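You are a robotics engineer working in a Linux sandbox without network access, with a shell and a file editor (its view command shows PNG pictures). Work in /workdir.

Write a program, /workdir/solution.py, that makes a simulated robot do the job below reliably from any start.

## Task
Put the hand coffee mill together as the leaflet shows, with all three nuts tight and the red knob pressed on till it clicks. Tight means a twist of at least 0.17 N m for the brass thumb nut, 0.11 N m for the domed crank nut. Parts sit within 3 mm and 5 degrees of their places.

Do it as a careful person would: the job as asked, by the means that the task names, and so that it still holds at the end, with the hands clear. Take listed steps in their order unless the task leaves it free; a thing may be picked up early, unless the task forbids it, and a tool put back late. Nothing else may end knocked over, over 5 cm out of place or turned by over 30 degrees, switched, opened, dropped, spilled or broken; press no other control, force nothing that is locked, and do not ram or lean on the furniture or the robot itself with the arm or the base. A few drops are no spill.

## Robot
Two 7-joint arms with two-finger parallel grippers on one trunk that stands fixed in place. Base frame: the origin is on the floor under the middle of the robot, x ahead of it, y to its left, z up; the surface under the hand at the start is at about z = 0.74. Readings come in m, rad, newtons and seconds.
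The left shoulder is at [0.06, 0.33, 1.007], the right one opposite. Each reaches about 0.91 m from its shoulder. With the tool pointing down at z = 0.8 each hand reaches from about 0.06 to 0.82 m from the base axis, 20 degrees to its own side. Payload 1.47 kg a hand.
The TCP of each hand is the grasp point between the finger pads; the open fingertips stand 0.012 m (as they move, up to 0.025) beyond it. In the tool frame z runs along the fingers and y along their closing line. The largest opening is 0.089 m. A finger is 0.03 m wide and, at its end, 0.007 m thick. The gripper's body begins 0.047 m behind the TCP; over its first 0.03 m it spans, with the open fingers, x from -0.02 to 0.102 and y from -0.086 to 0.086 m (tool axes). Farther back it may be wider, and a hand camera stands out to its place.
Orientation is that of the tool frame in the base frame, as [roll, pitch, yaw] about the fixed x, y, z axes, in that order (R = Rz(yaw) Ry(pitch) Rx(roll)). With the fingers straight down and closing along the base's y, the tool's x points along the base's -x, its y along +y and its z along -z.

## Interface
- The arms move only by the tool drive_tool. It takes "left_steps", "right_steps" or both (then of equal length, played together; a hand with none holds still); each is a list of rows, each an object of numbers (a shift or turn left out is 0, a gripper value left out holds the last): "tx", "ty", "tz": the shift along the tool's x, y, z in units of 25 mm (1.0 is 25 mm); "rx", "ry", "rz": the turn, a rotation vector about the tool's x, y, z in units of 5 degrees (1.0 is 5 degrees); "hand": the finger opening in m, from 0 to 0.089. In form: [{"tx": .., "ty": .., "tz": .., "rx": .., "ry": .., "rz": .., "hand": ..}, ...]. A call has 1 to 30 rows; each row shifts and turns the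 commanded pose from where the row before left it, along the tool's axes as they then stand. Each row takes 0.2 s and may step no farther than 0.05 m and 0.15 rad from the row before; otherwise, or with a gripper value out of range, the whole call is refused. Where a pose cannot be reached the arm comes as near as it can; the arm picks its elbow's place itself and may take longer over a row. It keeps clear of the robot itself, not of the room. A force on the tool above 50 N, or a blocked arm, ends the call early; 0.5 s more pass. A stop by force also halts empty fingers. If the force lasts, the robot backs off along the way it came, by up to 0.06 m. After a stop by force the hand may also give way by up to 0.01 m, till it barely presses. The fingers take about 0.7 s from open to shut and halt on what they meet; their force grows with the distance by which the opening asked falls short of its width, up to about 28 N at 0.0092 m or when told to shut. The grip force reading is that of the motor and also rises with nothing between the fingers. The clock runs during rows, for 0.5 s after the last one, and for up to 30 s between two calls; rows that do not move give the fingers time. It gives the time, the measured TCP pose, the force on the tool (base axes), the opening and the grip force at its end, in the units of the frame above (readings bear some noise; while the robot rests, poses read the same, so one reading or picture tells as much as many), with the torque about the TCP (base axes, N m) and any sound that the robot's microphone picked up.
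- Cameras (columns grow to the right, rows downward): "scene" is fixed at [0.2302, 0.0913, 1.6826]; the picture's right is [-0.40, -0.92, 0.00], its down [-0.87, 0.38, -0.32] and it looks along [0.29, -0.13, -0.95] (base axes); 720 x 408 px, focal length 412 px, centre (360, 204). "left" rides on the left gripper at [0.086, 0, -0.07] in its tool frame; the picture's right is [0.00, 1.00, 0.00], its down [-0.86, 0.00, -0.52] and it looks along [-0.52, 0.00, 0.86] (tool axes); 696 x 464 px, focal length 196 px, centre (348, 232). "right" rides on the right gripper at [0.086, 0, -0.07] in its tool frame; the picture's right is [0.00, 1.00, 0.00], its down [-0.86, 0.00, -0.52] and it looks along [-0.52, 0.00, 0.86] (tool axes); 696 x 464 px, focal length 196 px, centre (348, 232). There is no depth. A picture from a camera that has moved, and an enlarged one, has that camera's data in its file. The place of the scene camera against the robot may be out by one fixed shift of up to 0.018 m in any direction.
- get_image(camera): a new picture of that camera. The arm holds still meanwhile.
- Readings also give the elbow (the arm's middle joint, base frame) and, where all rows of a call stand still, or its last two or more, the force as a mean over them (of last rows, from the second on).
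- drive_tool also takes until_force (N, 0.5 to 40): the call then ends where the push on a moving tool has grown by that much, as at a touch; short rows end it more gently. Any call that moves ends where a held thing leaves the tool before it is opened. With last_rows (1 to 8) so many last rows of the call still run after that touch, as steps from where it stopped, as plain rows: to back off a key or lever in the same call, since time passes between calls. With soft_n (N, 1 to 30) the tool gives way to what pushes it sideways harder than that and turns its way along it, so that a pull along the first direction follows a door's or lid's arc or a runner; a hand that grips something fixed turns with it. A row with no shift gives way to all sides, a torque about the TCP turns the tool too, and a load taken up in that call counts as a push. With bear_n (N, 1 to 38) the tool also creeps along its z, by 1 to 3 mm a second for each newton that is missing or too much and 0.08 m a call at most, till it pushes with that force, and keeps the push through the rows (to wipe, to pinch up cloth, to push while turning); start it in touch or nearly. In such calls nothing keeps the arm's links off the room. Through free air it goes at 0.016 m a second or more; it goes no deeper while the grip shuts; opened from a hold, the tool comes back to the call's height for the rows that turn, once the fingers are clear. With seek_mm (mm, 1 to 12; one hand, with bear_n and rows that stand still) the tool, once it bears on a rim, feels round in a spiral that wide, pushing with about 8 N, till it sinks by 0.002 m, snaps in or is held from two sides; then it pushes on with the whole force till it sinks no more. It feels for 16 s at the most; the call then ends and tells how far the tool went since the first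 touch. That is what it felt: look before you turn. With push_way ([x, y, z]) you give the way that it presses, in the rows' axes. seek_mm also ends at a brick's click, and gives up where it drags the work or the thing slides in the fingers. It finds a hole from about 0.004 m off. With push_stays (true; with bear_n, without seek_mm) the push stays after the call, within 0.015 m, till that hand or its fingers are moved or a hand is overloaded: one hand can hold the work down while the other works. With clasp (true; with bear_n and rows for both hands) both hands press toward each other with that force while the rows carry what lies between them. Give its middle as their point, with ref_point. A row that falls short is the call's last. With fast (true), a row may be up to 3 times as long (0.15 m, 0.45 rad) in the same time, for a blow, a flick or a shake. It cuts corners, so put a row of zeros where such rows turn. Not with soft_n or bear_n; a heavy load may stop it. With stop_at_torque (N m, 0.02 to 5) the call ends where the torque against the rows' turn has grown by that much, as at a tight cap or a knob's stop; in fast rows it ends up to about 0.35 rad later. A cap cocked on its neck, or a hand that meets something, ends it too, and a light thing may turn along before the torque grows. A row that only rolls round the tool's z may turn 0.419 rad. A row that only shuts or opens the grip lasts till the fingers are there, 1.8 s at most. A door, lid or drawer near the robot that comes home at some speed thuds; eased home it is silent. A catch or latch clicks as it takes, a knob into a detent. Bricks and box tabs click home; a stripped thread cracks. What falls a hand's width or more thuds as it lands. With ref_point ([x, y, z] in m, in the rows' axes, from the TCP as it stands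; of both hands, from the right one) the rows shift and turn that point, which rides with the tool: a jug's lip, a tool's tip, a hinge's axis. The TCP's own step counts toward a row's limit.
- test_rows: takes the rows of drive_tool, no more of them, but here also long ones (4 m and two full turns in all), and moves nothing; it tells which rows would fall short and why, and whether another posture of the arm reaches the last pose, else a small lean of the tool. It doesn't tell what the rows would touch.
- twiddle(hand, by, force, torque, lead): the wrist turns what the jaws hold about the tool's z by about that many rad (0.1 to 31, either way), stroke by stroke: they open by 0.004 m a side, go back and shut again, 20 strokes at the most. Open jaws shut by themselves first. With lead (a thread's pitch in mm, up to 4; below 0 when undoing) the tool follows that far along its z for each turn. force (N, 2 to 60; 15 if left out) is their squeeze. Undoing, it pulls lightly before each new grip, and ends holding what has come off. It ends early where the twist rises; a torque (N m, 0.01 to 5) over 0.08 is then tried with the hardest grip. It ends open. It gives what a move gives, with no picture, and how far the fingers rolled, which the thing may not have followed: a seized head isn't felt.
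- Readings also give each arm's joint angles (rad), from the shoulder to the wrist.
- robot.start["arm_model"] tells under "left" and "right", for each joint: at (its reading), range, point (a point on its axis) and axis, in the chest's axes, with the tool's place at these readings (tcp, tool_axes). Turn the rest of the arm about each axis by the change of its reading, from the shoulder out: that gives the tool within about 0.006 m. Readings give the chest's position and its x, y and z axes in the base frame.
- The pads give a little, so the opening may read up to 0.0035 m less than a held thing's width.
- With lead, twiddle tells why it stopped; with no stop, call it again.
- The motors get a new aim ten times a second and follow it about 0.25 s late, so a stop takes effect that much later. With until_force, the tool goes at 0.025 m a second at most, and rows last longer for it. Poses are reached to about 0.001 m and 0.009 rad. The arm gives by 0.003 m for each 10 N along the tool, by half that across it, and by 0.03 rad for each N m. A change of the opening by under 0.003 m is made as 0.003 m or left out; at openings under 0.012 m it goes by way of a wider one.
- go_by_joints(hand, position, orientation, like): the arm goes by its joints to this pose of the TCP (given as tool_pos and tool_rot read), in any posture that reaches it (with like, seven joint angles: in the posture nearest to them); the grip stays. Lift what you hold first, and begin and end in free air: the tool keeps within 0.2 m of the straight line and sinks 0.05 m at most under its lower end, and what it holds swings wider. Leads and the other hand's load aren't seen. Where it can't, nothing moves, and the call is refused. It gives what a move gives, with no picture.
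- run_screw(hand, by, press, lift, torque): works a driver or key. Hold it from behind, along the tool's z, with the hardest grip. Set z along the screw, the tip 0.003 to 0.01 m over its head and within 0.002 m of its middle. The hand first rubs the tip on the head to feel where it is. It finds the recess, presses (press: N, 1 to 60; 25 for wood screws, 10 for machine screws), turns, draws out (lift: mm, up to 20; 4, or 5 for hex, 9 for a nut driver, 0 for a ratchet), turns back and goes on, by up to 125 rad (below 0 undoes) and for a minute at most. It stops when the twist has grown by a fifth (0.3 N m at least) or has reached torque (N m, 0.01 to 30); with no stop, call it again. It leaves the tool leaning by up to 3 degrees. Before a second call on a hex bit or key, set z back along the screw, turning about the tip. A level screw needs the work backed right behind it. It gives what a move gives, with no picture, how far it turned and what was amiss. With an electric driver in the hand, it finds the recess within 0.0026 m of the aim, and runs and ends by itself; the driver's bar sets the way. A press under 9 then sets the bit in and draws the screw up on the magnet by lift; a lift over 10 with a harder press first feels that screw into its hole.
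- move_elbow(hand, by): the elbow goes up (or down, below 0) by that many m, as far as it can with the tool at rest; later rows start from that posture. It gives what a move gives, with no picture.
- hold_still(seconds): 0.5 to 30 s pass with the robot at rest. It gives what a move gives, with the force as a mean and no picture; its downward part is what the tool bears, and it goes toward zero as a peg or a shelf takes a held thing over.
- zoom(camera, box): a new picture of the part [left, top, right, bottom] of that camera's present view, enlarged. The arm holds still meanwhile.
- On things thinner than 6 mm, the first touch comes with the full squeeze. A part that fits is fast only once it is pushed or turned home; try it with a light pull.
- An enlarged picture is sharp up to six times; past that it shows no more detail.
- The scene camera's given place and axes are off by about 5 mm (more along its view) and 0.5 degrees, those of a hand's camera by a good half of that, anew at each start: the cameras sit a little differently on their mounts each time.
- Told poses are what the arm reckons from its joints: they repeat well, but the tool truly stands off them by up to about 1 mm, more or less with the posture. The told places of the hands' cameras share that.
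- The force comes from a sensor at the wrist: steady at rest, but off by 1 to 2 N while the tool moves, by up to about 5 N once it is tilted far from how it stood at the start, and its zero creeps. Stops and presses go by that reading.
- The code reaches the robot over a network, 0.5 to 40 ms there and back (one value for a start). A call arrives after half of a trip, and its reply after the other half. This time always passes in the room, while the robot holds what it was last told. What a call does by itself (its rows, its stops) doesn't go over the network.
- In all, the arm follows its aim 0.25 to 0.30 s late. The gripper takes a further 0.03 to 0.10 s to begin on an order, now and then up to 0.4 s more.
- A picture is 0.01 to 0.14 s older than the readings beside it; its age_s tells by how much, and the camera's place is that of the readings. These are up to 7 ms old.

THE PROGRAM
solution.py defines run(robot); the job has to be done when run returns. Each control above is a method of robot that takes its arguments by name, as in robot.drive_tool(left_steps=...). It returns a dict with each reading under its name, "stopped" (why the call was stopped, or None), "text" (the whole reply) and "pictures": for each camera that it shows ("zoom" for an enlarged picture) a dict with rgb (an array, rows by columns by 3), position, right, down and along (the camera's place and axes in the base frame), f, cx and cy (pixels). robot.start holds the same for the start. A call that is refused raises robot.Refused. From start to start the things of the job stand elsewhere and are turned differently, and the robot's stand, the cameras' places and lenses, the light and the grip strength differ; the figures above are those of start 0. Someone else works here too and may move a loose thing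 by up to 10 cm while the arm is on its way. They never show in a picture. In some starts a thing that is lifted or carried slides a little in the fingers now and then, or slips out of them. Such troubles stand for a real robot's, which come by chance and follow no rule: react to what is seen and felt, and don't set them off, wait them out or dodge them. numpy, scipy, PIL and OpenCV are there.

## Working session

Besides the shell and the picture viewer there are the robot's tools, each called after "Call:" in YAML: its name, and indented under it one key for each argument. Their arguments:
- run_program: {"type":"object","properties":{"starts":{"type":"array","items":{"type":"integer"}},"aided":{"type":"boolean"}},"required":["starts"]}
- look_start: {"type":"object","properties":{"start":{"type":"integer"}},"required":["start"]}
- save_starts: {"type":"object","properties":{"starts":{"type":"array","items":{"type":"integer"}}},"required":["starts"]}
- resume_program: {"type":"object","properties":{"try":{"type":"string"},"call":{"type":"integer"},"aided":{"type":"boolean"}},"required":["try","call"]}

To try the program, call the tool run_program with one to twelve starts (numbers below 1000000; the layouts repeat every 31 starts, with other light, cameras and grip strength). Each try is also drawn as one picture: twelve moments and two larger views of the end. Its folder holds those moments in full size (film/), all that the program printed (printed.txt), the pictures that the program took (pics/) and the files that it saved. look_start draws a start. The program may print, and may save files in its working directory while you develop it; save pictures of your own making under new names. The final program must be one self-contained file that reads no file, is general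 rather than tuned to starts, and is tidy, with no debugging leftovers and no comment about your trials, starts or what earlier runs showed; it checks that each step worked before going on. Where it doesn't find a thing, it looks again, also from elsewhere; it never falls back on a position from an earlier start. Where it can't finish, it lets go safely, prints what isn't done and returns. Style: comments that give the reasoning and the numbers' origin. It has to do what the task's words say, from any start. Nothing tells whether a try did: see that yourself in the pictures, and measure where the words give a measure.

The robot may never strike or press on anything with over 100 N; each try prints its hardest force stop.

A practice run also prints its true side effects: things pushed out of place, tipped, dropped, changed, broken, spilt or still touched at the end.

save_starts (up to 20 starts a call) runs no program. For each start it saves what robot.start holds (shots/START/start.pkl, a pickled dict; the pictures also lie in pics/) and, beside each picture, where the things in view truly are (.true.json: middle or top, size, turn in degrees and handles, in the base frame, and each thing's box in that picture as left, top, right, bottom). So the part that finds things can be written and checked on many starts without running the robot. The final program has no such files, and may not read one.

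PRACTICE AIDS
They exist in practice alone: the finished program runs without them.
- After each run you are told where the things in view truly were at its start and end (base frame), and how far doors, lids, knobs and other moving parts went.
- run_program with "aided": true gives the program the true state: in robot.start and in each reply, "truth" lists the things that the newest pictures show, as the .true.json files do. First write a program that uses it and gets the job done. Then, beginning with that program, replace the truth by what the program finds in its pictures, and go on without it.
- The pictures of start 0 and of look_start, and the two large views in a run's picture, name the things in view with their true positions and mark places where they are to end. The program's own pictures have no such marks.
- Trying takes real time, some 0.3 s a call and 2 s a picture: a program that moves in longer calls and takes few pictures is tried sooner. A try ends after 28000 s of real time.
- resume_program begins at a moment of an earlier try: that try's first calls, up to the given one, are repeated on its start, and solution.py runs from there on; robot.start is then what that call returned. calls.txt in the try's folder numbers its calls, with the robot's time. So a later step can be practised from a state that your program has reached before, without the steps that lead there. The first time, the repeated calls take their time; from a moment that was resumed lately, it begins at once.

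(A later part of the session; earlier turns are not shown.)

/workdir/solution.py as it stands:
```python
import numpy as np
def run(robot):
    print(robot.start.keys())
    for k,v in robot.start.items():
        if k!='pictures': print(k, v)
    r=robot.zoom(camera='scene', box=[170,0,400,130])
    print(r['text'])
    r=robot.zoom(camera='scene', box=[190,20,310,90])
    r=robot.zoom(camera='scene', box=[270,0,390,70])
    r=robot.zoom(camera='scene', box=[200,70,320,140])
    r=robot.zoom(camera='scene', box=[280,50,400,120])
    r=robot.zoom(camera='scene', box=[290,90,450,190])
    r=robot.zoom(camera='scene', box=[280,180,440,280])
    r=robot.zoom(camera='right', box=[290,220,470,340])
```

View /workdir/pics/leaf.png

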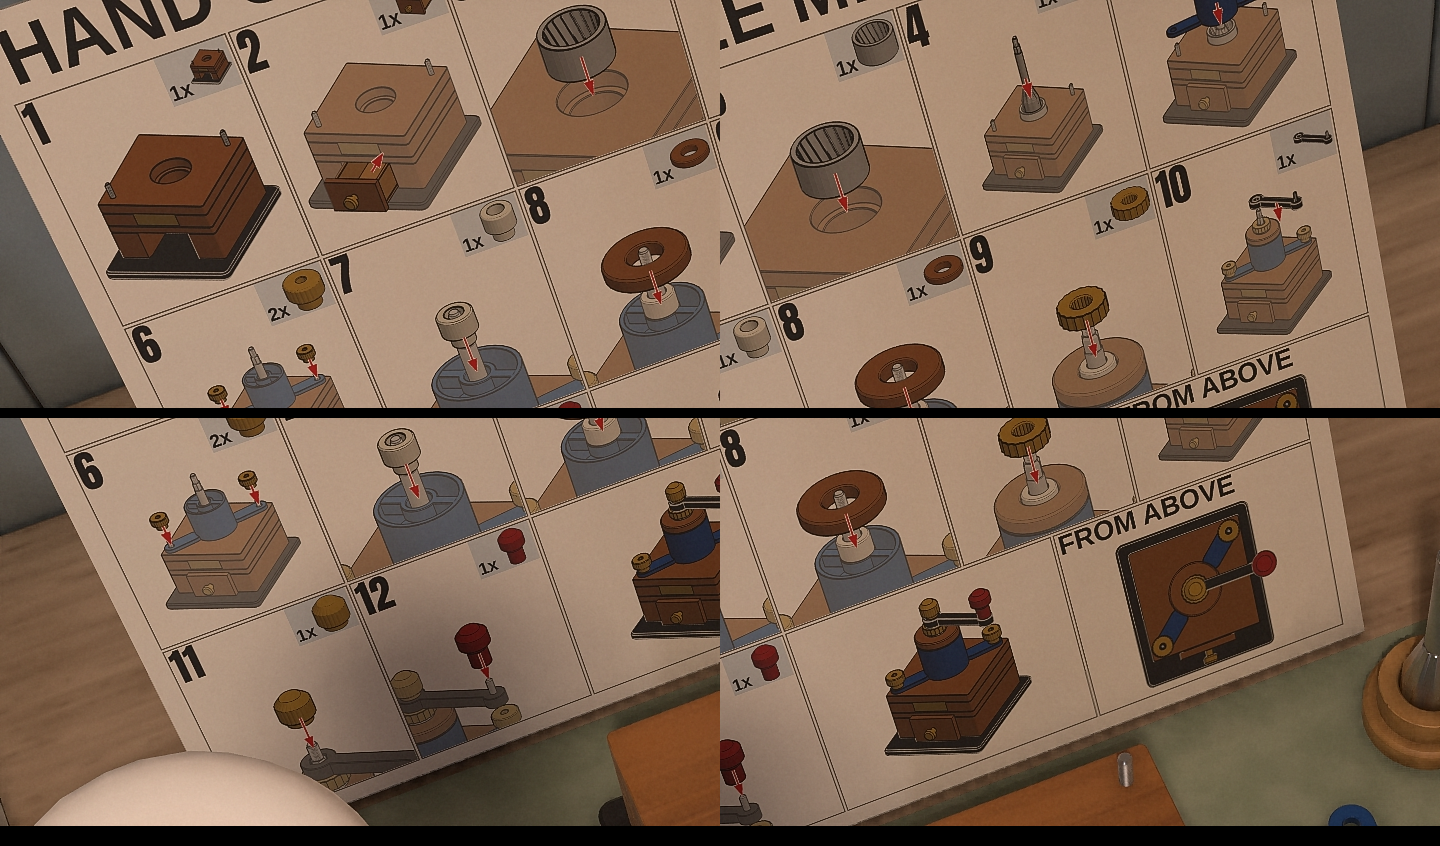

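```bash
cd /workdir; python3 -c "
from PIL import Image
import pickle
ims=[Image.fromarray(pickle.load(open(f'shots/{s}/start.pkl','rb'))['pictures']['scene']['rgb']) for s in (1,3,5,7,10,15)]
W,H=ims[0].size
m=Image.new('RGB',(2*W,3*H))
for k,i in enumerate(ims): m.paste(i,((k%2)*W,(k//2)*(H)))
m.save('pics/sc.png')
for s in range(16):
    d=pickle.load(open(f'shots/{s}/start.pkl','rb'))
    p=d['pictures']
    print(s,d['left_tool_pos'],d['right_tool_pos'],d['chest position'],p['scene']['position'],p['scene']['along'],p['scene']['f'],p['left']['f'],p['right']['f'])
"

```

```text
0 [0.4404, 0.1427, 1.0387] [0.3579, -0.1593, 1.1201] [0.0001, -0.0, 1.0069] [0.2302 0.0913 1.6826] [ 0.2898 -0.1258 -0.9488] 411.6 196.3 196.3
1 [0.4209, 0.1936, 1.0682] [0.3756, -0.1118, 1.1067] [0.0, -0.0, 1.0071] [ 0.4037 -0.3025  1.7046] [ 0.1553  0.3594 -0.9202] 560.5 196.3 196.3
2 [0.3821, 0.086, 1.0739] [0.4069, -0.2205, 1.0411] [-0.0, -0.0, 1.007] [0.3859 0.0531 1.7524] [ 0.1209 -0.174  -0.9773] 489.0 196.3 196.3
3 [0.4127, 0.339, 1.0422] [0.4436, -0.1311, 1.0317] [-0.0001, -0.0001, 1.007] [0.2068 0.0529 1.7293] [ 0.2785  0.0148 -0.9603] 409.3 196.3 196.3
4 [0.394, 0.2442, 1.0448] [0.3767, -0.1058, 1.1125] [0.0002, -0.0, 1.0072] [0.2782 0.1265 1.7094] [ 0.3132 -0.0835 -0.946 ] 462.1 196.3 196.3
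5 [0.372, 0.1223, 1.1202] [0.448, -0.2914, 1.029] [-0.0, -0.0002, 1.0069] [ 0.2837 -0.0268  1.7906] [ 0.2096 -0.0567 -0.9761] 451.2 196.3 196.3
6 [0.4502, 0.1082, 1.0154] [0.3874, -0.2521, 1.1146] [0.0001, -0.0001, 1.0072] [0.2632 0.0486 1.7089] [ 0.2541 -0.0948 -0.9625] 397.5 196.3 196.3
7 [0.4547, 0.0859, 1.0435] [0.4591, -0.2412, 1.0188] [0.0001, -0.0002, 1.0069] [ 0.3237 -0.0077  1.7647] [ 0.2447 -0.1006 -0.9644] 451.8 196.3 196.3
8 [0.3752, 0.1141, 1.0664] [0.4361, -0.1575, 1.0535] [-0.0001, -0.0, 1.0069] [0.3665 0.1189 1.7199] [ 0.2474 -0.2059 -0.9468] 560.5 196.3 196.3
9 [0.3667, 0.1383, 1.0927] [0.3686, -0.1322, 1.1077] [-0.0001, 0.0, 1.0068] [ 0.3703 -0.2045  1.7106] [ 0.1735  0.2178 -0.9605] 494.3 196.3 196.3
10 [0.3545, 0.1657, 1.1134] [0.4231, -0.1874, 1.0689] [0.0001, 0.0002, 1.007] [ 0.4037 -0.081   1.7591] [ 0.156   0.0408 -0.9869] 384.1 196.3 196.3
11 [0.3488, 0.1782, 1.1042] [0.4321, -0.1655, 1.0191] [-0.0002, 0.0001, 1.0068] [ 0.4107 -0.1007  1.7269] [ 0.2308  0.1019 -0.9676] 524.5 196.3 196.3
12 [0.4212, 0.1917, 1.0124] [0.3412, -0.1923, 1.1221] [0.0, -0.0002, 1.0069] [ 0.4285 -0.0588  1.7643] [ 0.0951  0.0017 -0.9955] 418.9 196.3 196.3
13 [0.3417, 0.1915, 1.1215] [0.3708, -0.1252, 1.0976] [-0.0, -0.0001, 1.007] [ 0.3525 -0.114   1.7718] [ 0.1513  0.1731 -0.9732] 547.7 196.3 196.3
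14 [0.4079, 0.2199, 1.0533] [0.4206, -0.1939, 1.0328] [-0.0001, -0.0, 1.007] [0.462  0.1304 1.6705] [ 0.1831 -0.1738 -0.9676] 454.3 196.3 196.3
15 [0.3899, 0.2498, 1.0621] [0.363, -0.1471, 1.1095] [-0.0001, 0.0001, 1.007] [0.3775 0.0724 1.7176] [ 0.1757 -0.0116 -0.9844] 459.7 196.3 196.3
```

View /workdir/pics/sc.png

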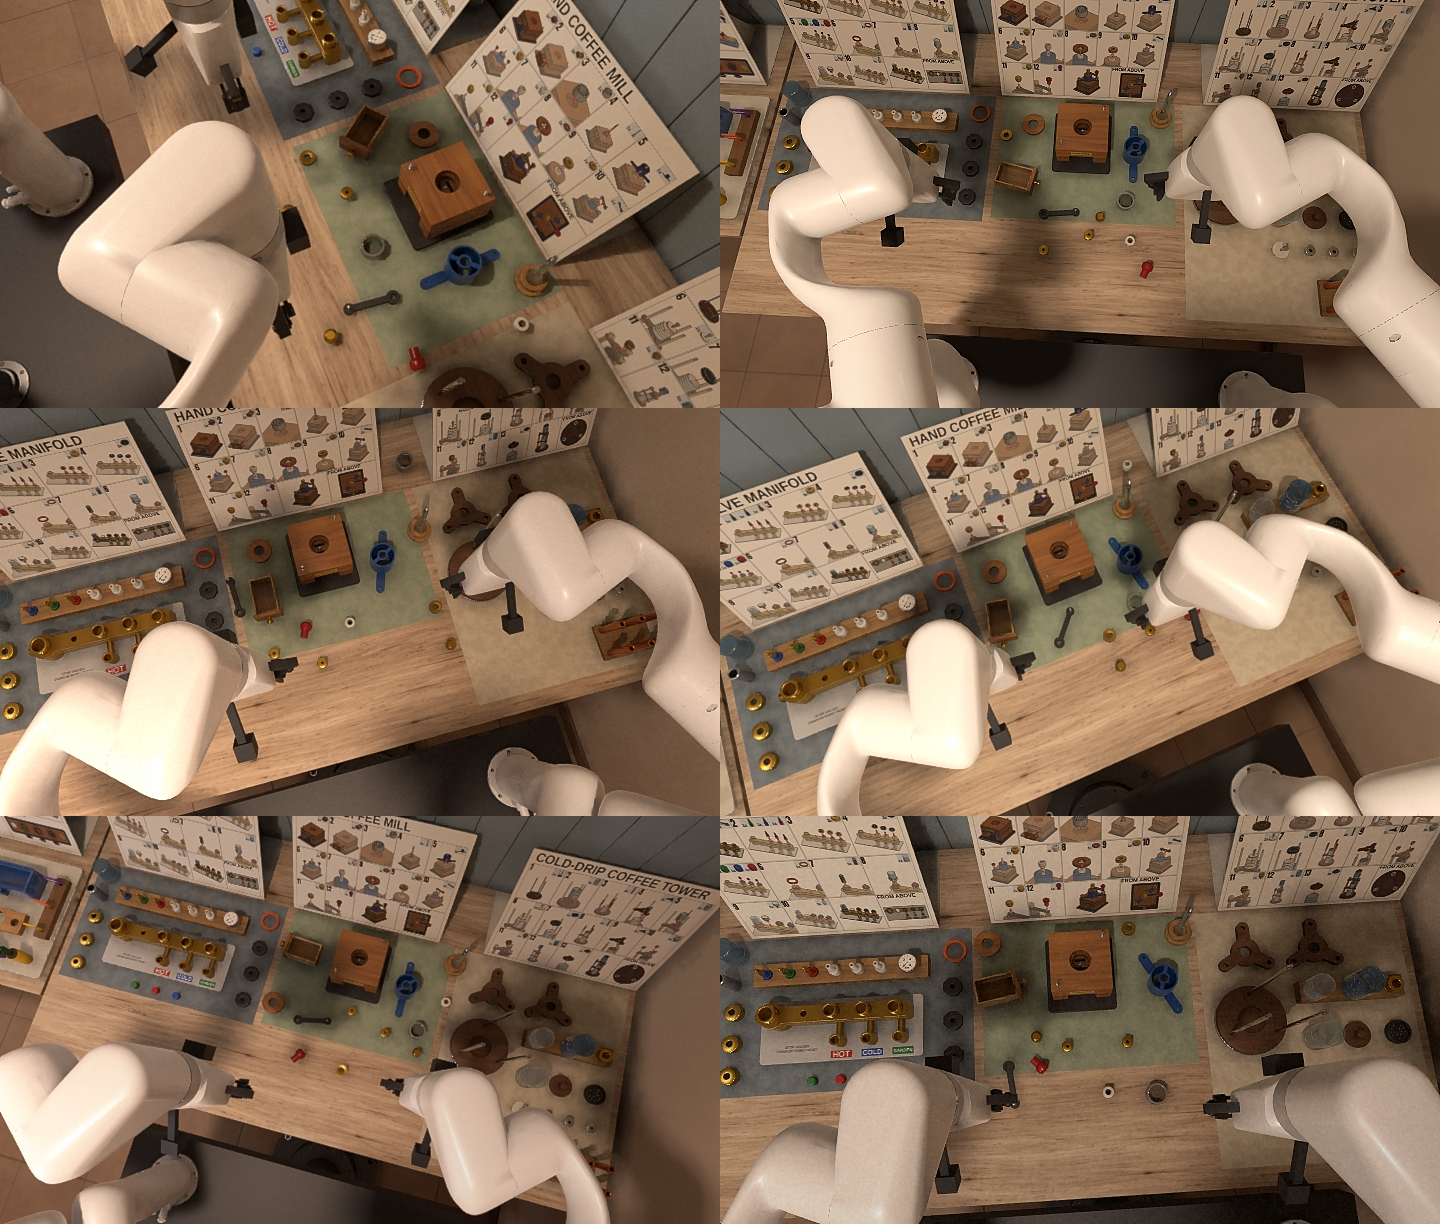

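```bash
mkdir -p /workdir/dev; cd /workdir; cat > dev/base.py <<'EOF'
import numpy as np, time, pickle
from scipy.spatial.transform import Rotation as Rot

def rpy2R(r): return Rot.from_euler('xyz', r).as_matrix()
def R2rpy(R): return Rot.from_matrix(R).as_euler('xyz')
def Rz(a): return Rot.from_rotvec([0,0,a]).as_matrix()
def Ry(a): return Rot.from_rotvec([0,a,0]).as_matrix()
def Rx(a): return Rot.from_rotvec([a,0,0]).as_matrix()
DOWN=np.diag([-1.,1.,-1.])
def down(yaw=0., lean=0.):
    # lean>0: fingers point forward (away from the camera side)
    return Rz(yaw)@Ry(-lean)@DOWN
D=np.radians
class Arm:
    def __init__(s, robot, side):
        s.robot=robot; s.side=side; s.take(robot.start)
    def take(s,r):
        s.r=r; k=s.side
        s.p=np.array(r[k+'_tool_pos']); s.R=rpy2R(r[k+'_tool_rot']); s.F=np.array(r[k+'_contact_force']); s.M=np.array(r[k+'_moment'])
        s.w=r[k+'_width']; s.q=np.array(r[k+'_joint angles']); s.stopped=r.get('stopped')
        return r
    def rows(s,p,R,step=0.04,turn=0.12,p0=None,R0=None,n=None):
        p0=s.p if p0 is None else p0; R0=s.R if R0 is None else R0
        rv=Rot.from_matrix(R0.T@R).as_rotvec(); d=np.asarray(p)-p0
        n=n or max(1,int(np.ceil(max(np.linalg.norm(d)/step,np.linalg.norm(rv)/turn))))
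        out=[]
        for i in range(n):
            Ri=R0@Rot.from_rotvec(rv*i/n).as_matrix()
            t=Ri.T@d/n/0.025; r=rv/n/D(5)
            out.append(dict(tx=float(t[0]),ty=float(t[1]),tz=float(t[2]),rx=float(r[0]),ry=float(r[1]),rz=float(r[2])))
        return out
    def drive(s,rows,**kw):
        return s.take(s.robot.drive_tool(**{s.side+'_steps':rows},**kw))
    def go(s,p,R=None,hand=None,step=0.04,turn=0.12,**kw):
        R=s.R if R is None else R
        rows=s.rows(p,R,step,turn)
        if hand is not None: rows[0]['hand']=hand
        for i in range(0,len(rows),30):
            s.drive(rows[i:i+30],**kw)
            if s.stopped: print('STOP',s.stopped); break
        e=np.asarray(p)-s.p
        return np.linalg.norm(e), np.linalg.norm(Rot.from_matrix(s.R.T@R).as_rotvec())
    def grip(s,w,n=1):
        return s.drive([dict(hand=w)]+[{}]*(n-1))
    def zoom(s,P,half):
        # enlarged picture round world point P
        c=s.p+s.R@np.array([0.086,0,-0.07]); v=s.R.T@(np.asarray(P)-c)
        z=v@[-0.519,0,0.855]; u=348+196.3*v[1]/z; w=232+196.3*(v@[-0.855,0,-0.519])/z
        h=max(58,196.3*half/z*1.5)
        box=[u-h,w-h*2/3,u+h,w+h*2/3]
        dx=max(0,-box[0])-max(0,box[2]-696); dy=max(0,-box[1])-max(0,box[3]-464)
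        box=[int(round(box[0]+dx)),int(round(box[1]+dy)),int(round(box[2]+dx)),int(round(box[3]+dy))]
        return s.robot.zoom(camera=s.side,box=box)['pictures']['zoom']
def truth(robot,name,k=0):
    return [t for t in robot.start['truth'] if name in t['name']][k]
EOF
cat > dev/e1.py <<'EOF'
def run(robot):
    L=Arm(robot,'left'); R=Arm(robot,'right')
    t=time.time()
    print(L.go([0.35,0.35,1.05],down()), time.time()-t, L.r['pictures'].keys()); print(L.r['text'])
    R.take(L.r)
    for name,k in (('mill box',0),('ring',0),('spindle',0),('bean',0),('bush',0),('thumb',1),('domed',0),('knob',0)):
        T=truth(robot,name,k); c=np.array(T['centre'])
        top=T['foot_top_z'][1]
        for back,up in ((-0.086,0.05),(0.03,0.04)):
            R.go([R.p[0],R.p[1],0.95])
            p=np.array([c[0]-back,c[1],max(top+up,0.9 if c[0]-back>0.55 else 0.8)])
            R.go([p[0],p[1],0.95],down())
            e=R.go(p,down())
            t=time.time()
            R.zoom(c,max(T['size'])*0.6)
            print(name,e,time.time()-t,R.q)
    R.go([R.p[0],R.p[1],0.95]); R.go([0.35,-0.3,1.05]); L.take(R.r)
    for name,k in (('drawer',0),('cover',0),('collar',0),('crank arm',0)):
        T=truth(robot,name,k); c=np.array(T['centre'])
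        top=T['foot_top_z'][1]
        for back,up in ((-0.086,0.05),(0.03,0.04)):
            L.go([L.p[0],L.p[1],0.95])
            p=np.array([c[0]-back,c[1],max(top+up,0.87 if c[0]-back>0.55 else 0.8)])
            L.go([p[0],p[1],0.95],down())
            e=L.go(p,down())
            L.zoom(c,max(T['size'])*0.6)
            print(name,e,L.q)
EOF
cat dev/base.py dev/e1.py > solution.py
```

```text
(no output)
```

Call:
run_program:
  starts: [0]
  aided: true

```text
start 0: the program ran to its end; ended at 114 s after 99 calls; force stops 0; side effects: none; picture: runs/003_start0/film.png
truly, at the start (base frame, m): grounds drawer middle [0.565, 0.121, 0.759], turned -101.0 degrees; ring burr middle [0.43, -0.003, 0.752], turned 39.0 degrees; burr spindle middle [0.743, -0.24, 0.816], turned -90.0 degrees; bean hopper middle [0.632, -0.179, 0.765], turned -48.0 degrees; white bearing bush middle [0.414, -0.152, 0.751], turned -171.0 degrees; wooden hopper cover middle [0.706, 0.134, 0.745], turned -4.0 degrees; brass spacer collar middle [0.464, 0.169, 0.745], turned 39.0 degrees; crank arm middle [0.343, 0.128, 0.753], turned -159.0 degrees; brass thumb nut middle [0.544, 0.039, 0.749], turned -114.0 degrees; brass thumb nut middle [0.491, -0.143, 0.749], turned -144.0 degrees; domed crank nut middle [0.493, 0.041, 0.751], turned -115.0 degrees; red crank knob middle [0.659, -0.299, 0.754], turned 169.0 degrees; black handwheel middle [0.498, 0.248, 0.746], turned -90.0 degrees; black handwheel middle [0.574, 0.248, 0.746], turned -90.0 degrees; black handwheel middle [0.65, 0.248, 0.746], turned -90.0 degrees; coffee mill box middle [0.66, -0.035, 0.791], turned -90.0 degrees
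truly, at the end (base frame, m): grounds drawer middle [0.565, 0.121, 0.759], turned -101.0 degrees; ring burr middle [0.43, -0.003, 0.752], turned 39.0 degrees; burr spindle middle [0.743, -0.24, 0.816], turned -90.0 degrees; bean hopper middle [0.632, -0.179, 0.765], turned -48.0 degrees; white bearing bush middle [0.414, -0.152, 0.751], turned -171.0 degrees; wooden hopper cover middle [0.706, 0.134, 0.745], turned -4.0 degrees; brass spacer collar middle [0.464, 0.169, 0.745], turned 39.0 degrees; crank arm middle [0.343, 0.128, 0.753], turned -159.0 degrees; brass thumb nut middle [0.544, 0.039, 0.749], turned -114.0 degrees; brass thumb nut middle [0.491, -0.143, 0.749], turned -144.0 degrees; domed crank nut middle [0.493, 0.041, 0.751], turned -115.0 degrees; red crank knob middle [0.659, -0.299, 0.754], turned 169.0 degrees; black handwheel middle [0.498, 0.248, 0.746], turned -90.0 degrees; black handwheel middle [0.574, 0.248, 0.746], turned -90.0 degrees; blue index cap middle [0.462, 0.428, 0.747], turned -90.0 degrees; drip tower stand middle [0.533, -0.395, 0.854], turned -90.0 degrees
), np.float64(0.006647172357430404)) 0.9325408935546875 [ 0.297  0.813 -0.131  1.049  0.105  1.283 -2.967]
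bean (np.float64(0.0011045361017187627), np.float64(0.00859224144855437)) 0.9512763023376465 [ 0.401  0.377 -0.152  1.747  0.066  1.025 -2.908]
bush (np.float64(0.00045825756949558193), np.float64(0.005914651424927211)) 1.1641414165496826 [ 0.45   0.255 -0.066  2.208  0.019  0.684 -2.766]
bush (np.float64(0.0007874007874011191), np.float64(0.0036412082769266244)) 1.1534345149993896 [ 5.570e-01 -1.700e-02 -5.200e-02  2.604e+00 -2.000e-03  5.570e-01
 -2.632e+00]
thumb (np.float64(0.0016124515496597526), np.float64(0.002252352187822729)) 1.1049315929412842 [ 0.445  0.333 -0.108  1.817  0.04   0.995 -2.819]
thumb (np.float64(0.0006403124237433184), np.float64(0.006545304358068902)) 0.8228261470794678 [ 0.469  0.197 -0.033  2.337  0.012  0.613 -2.719]
domed (np.float64(0.0004582575694955699), np.float64(0.005607468666059366)) 0.8253233432769775 [ 6.200e-01  6.370e-01  2.000e-03  1.340e+00 -2.000e-03  1.162e+00
 -2.515e+00]
domed (np.float64(0.0005477225575051767), np.float64(0.004086694343226969)) 0.8901917934417725 [ 0.716  0.471  0.03   1.908 -0.017  0.764 -2.388]
knob (np.float64(0.0018000000000000299), np.float64(0.004410798238687516)) 0.9006247520446777 [-0.026  0.883  0.138  0.935 -0.113  1.328 -3.049]
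knob (np.float64(0.0005385164807134117), np.float64(0.005815007568442625)) 1.1746068000793457 [-0.108  0.4    0.188  1.721 -0.08   1.028 -3.033]
drawer (np.float64(0.0007141428428542083), np.float64(0.00972631315056853)) [ 0.634  0.66  -0.401  1.445  0.281  1.094 -2.969]
drawer (np.float64(0.0008246211251235624), np.float64(0.004410798238687516)) [ 0.771  0.384 -0.377  2.026  0.195  0.764 -2.864]
cover (np.float64(0.09953943941975958), np.float64(0.004410798238687516)) [ 0.361  1.105 -0.33   0.414  0.29   1.642 -2.909]
cover (np.float64(0.002353720459187944), np.float64(0.00258866338013351)) [ 0.433  0.705 -0.18   1.323  0.127  1.124 -2.901]
collar (np.float64(0.0005916079783100044), np.float64(0.0030129988015055948)) [ 0.508  0.396 -0.197  2.051  0.117  0.707 -2.908]
collar (np.float64(0.000670820393249863), np.float64(0.012300793069038899)) [ 0.534  0.105 -0.127  2.463  0.024  0.585 -2.747]
crank arm (np.float64(0.0004582575694955335), np.float64(0.0016993480103649646)) [ 0.553  0.093 -0.052  2.416  0.009  0.634 -2.649]
crank arm (np.float64(0.0009000000000000982), np.float64(0.0037524253769453705)) [ 0.7   -0.169 -0.026  2.759 -0.009  0.557 -2.463]
```

```bash
cd /workdir; head -40 runs/003_start0/printed.txt; ls runs/003_start0/pics | grep png | tr '\n' ' '; head -20 runs/003_start0/calls.txt | cut -c1-250
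cat > dev/mont.py <<'EOF'
import sys
from PIL import Image, ImageDraw
# mont.py out cols width files...
out,cols,w=sys.argv[1],int(sys.argv[2]),int(sys.argv[3]); fs=sys.argv[4:]
ims=[Image.open(f).convert('RGB') for f in fs]
ims=[i.resize((w,int(i.size[1]*w/i.size[0])),Image.LANCZOS) for i in ims]
h=max(i.size[1] for i in ims)
m=Image.new('RGB',(cols*w,h*((len(ims)+cols-1)//cols)))
d=ImageDraw.Draw(m)
for k,i in enumerate(ims):
    m.paste(i,((k%cols)*w,(k//cols)*h)); d.text(((k%cols)*w+3,(k//cols)*h+3),fs[k].split('/')[-1][:-4],fill=(255,255,0))
m.save(out)
EOF
ls runs/003_start0/pics/*zoom.png > /tmp/l; python3 dev/mont.py pics/m1.png 2 696 $(head -6 /tmp/l);  python3 dev/mont.py pics/m2.png 2 696 $(sed -n 7,12p /tmp/l); python3 dev/mont.py pics/m3.png 2 696 $(sed -n 13,18p /tmp/l); python3 dev/mont.py pics/m4.png 2 696 $(sed -n 19,24p /tmp/l)
```

```text
(np.float64(0.000640312423743275), np.float64(0.0056054254560100455)) 1.5503356456756592 dict_keys([])
clock: 1.9
left_tool_pos: [0.3503, 0.3504, 1.0504]
left_tool_rot: [-3.138, 0.004, -3.14]
left_contact_force: [-0.1, 0.0, 0.5]
left_moment: [0.01, -0.02, 0.0]
left_width: 0.0887
left_gripper_force: 0.1
left_joint angles: [0.506, -0.728, -0.407, 2.365, -0.265, 1.464, -2.916]
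left_elbow: [-0.0689, 0.425, 1.258]
right_tool_pos: [0.3578, -0.1594, 1.1202]
right_tool_rot: [3.138, 0.002, -3.142]
right_contact_force: [0.0, -0.3, 0.0]
right_moment: [0.04, 0.01, -0.01]
right_width: 0.0887
right_gripper_force: 0.0
right_joint angles: [1.134, -0.503, -0.442, 2.019, -0.206, 1.58, -2.403]
right_elbow: [0.0382, -0.4301, 1.2871]
left joints allow a turn about the tool's z of: [1.396, -6.283]
chest position: [-0.0, -0.0, 1.0069]
chest axes: [[1.0, 0.0001, 0.0001], [-0.0001, 1.0, 0.0], [-0.0001, 0.0, 1.0]]
mill box (np.float64(0.06931442851239561), np.float64(0.00258866338013351)) 0.9692387580871582 [ 0.499  1.117 -0.435  0.394  0.391  1.66  -2.806]
mill box (np.float64(0.0003316624790355056), np.float64(0.0026248181806501096)) 1.2797770500183105 [ 0.733  0.689 -0.377  1.3    0.253  1.201 -2.8  ]
ring (np.float64(0.001240967364599113), np.float64(0.0050695876449498405)) 1.2019414901733398 [ 0.932  0.518 -0.347  1.834  0.234  0.833 -2.674]
ring (np.float64(0.0006164414002968855), np.float64(0.0021252497188640864)) 0.894033670425415 [ 1.101  0.278 -0.337  2.227  0.147  0.656 -2.484]
spindle (np.float64(0.10020638702198574), np.float64(0.006723465559836927)) 0.9733448028564453 [ 0.265  1.115 -0.333  0.387  0.293  1.662 -3.004]
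spindle (np.float64(0.0012328828005937855), np.float64(0.0030129988015055948)) 0.8245689868927002 [ 0.244  0.728 -0.178  1.141  0.126  1.279 -3.068]
bean (np.float64(0.0007348469228348725), np.float64(0.006647172357430404)) 0.9325408935546875 [ 0.297  0.813 -0.131  1.049  0.105  1.283 -2.967]
bean (np.float64(0.0011045361017187627), np.float64(0.00859224144855437)) 0.9512763023376465 [ 0.401  0.377 -0.152  1.747  0.066  1.025 -2.908]
bush (np.float64(0.00045825756949558193), np.float64(0.005914651424927211)) 1.1641414165496826 [ 0.45   0.255 -0.066  2.208  0.019  0.684 -2.766]
bush (np.float64(0.0007874007874011191), np.float64(0.0036412082769266244)) 1.1534345149993896 [ 5.570e-01 -1.700e-02 -5.200e-02  2.604e+00 -2.000e-03  5.570e-01
 -2.632e+00]
thumb (np.float64(0.0016124515496597526), np.float64(0.002252352187822729)) 1.1049315929412842 [ 0.445  0.333 -0.108  1.817  0.04   0.995 -2.819]
thumb (np.float64(0.0006403124237433184), np.float64(0.006545304358068902)) 0.8228261470794678 [ 0.469  0.197 -0.033  2.337  0.012  0.613 -2.719]
domed (np.float64(0.0004582575694955699), np.float64(0.005607468666059366)) 0.8253233432769775 [ 6.200e-01  6.370e-01  2.000e-03  1.340e+00 -2.000e-03  1.162e+00
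 -2.515e+00]
domed (np.float64(0.0005477225575051767), np.float64(0.004086694343226969)) 0.8901917934417725 [ 0.716  0.471  0.03   1.908 -0.017  0.764 -2.388]
knob (np.float64(0.0018000000000000299), np.float64(0.004410798238687516)) 0.9006247520446777 [-0.026  0.883  0.138  0.935 -0.113  1.328 -3.049]
knob (np.float64(0.0005385164807134117), np.float64(0.005815007568442625)) 1.1746068000793457 [-0.108  0.4    0.188  1.721 -0.08   1.028 -3.033]
drawer (np.float64(0.0007141428428542083), np.float64(0.00972631315056853)) [ 0.634  0.66  -0.401  1.445  0.281  1.094 -2.969]
000_left.png 000_right.png 000_scene.png 006_zoom.png 011_zoom.png 016_zoom.png 020_zoom.png 025_zoom.png 030_zoom.png 034_zoom.png 039_zoom.png 044_zoom.png 049_zoom.png 054_zoom.png 058_zoom.png 063_zoom.png 068_zoom.png 073_zoom.png 078_zoom.png 085_zoom.png 090_zoom.png 095_zoom.png 099_zoom.png 104_zoom.png 109_zoom.png 114_zoom.png 118_zoom.png 1 1.9 s drive_tool
2 3.4 s drive_tool
3 6.9 s drive_tool
4 8.5 s drive_tool
5 8.5 s zoom
6 9.3 s drive_tool
7 11.2 s drive_tool
8 12.2 s drive_tool
9 12.2 s zoom
10 13.3 s drive_tool
11 15.3 s drive_tool
12 17.4 s drive_tool
13 17.4 s zoom
14 18.8 s drive_tool
15 20.7 s drive_tool
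16 22.2 s drive_tool
17 22.3 s zoom
18 23.7 s drive_tool
19 26.6 s drive_tool
20 27.6 s drive_tool
```

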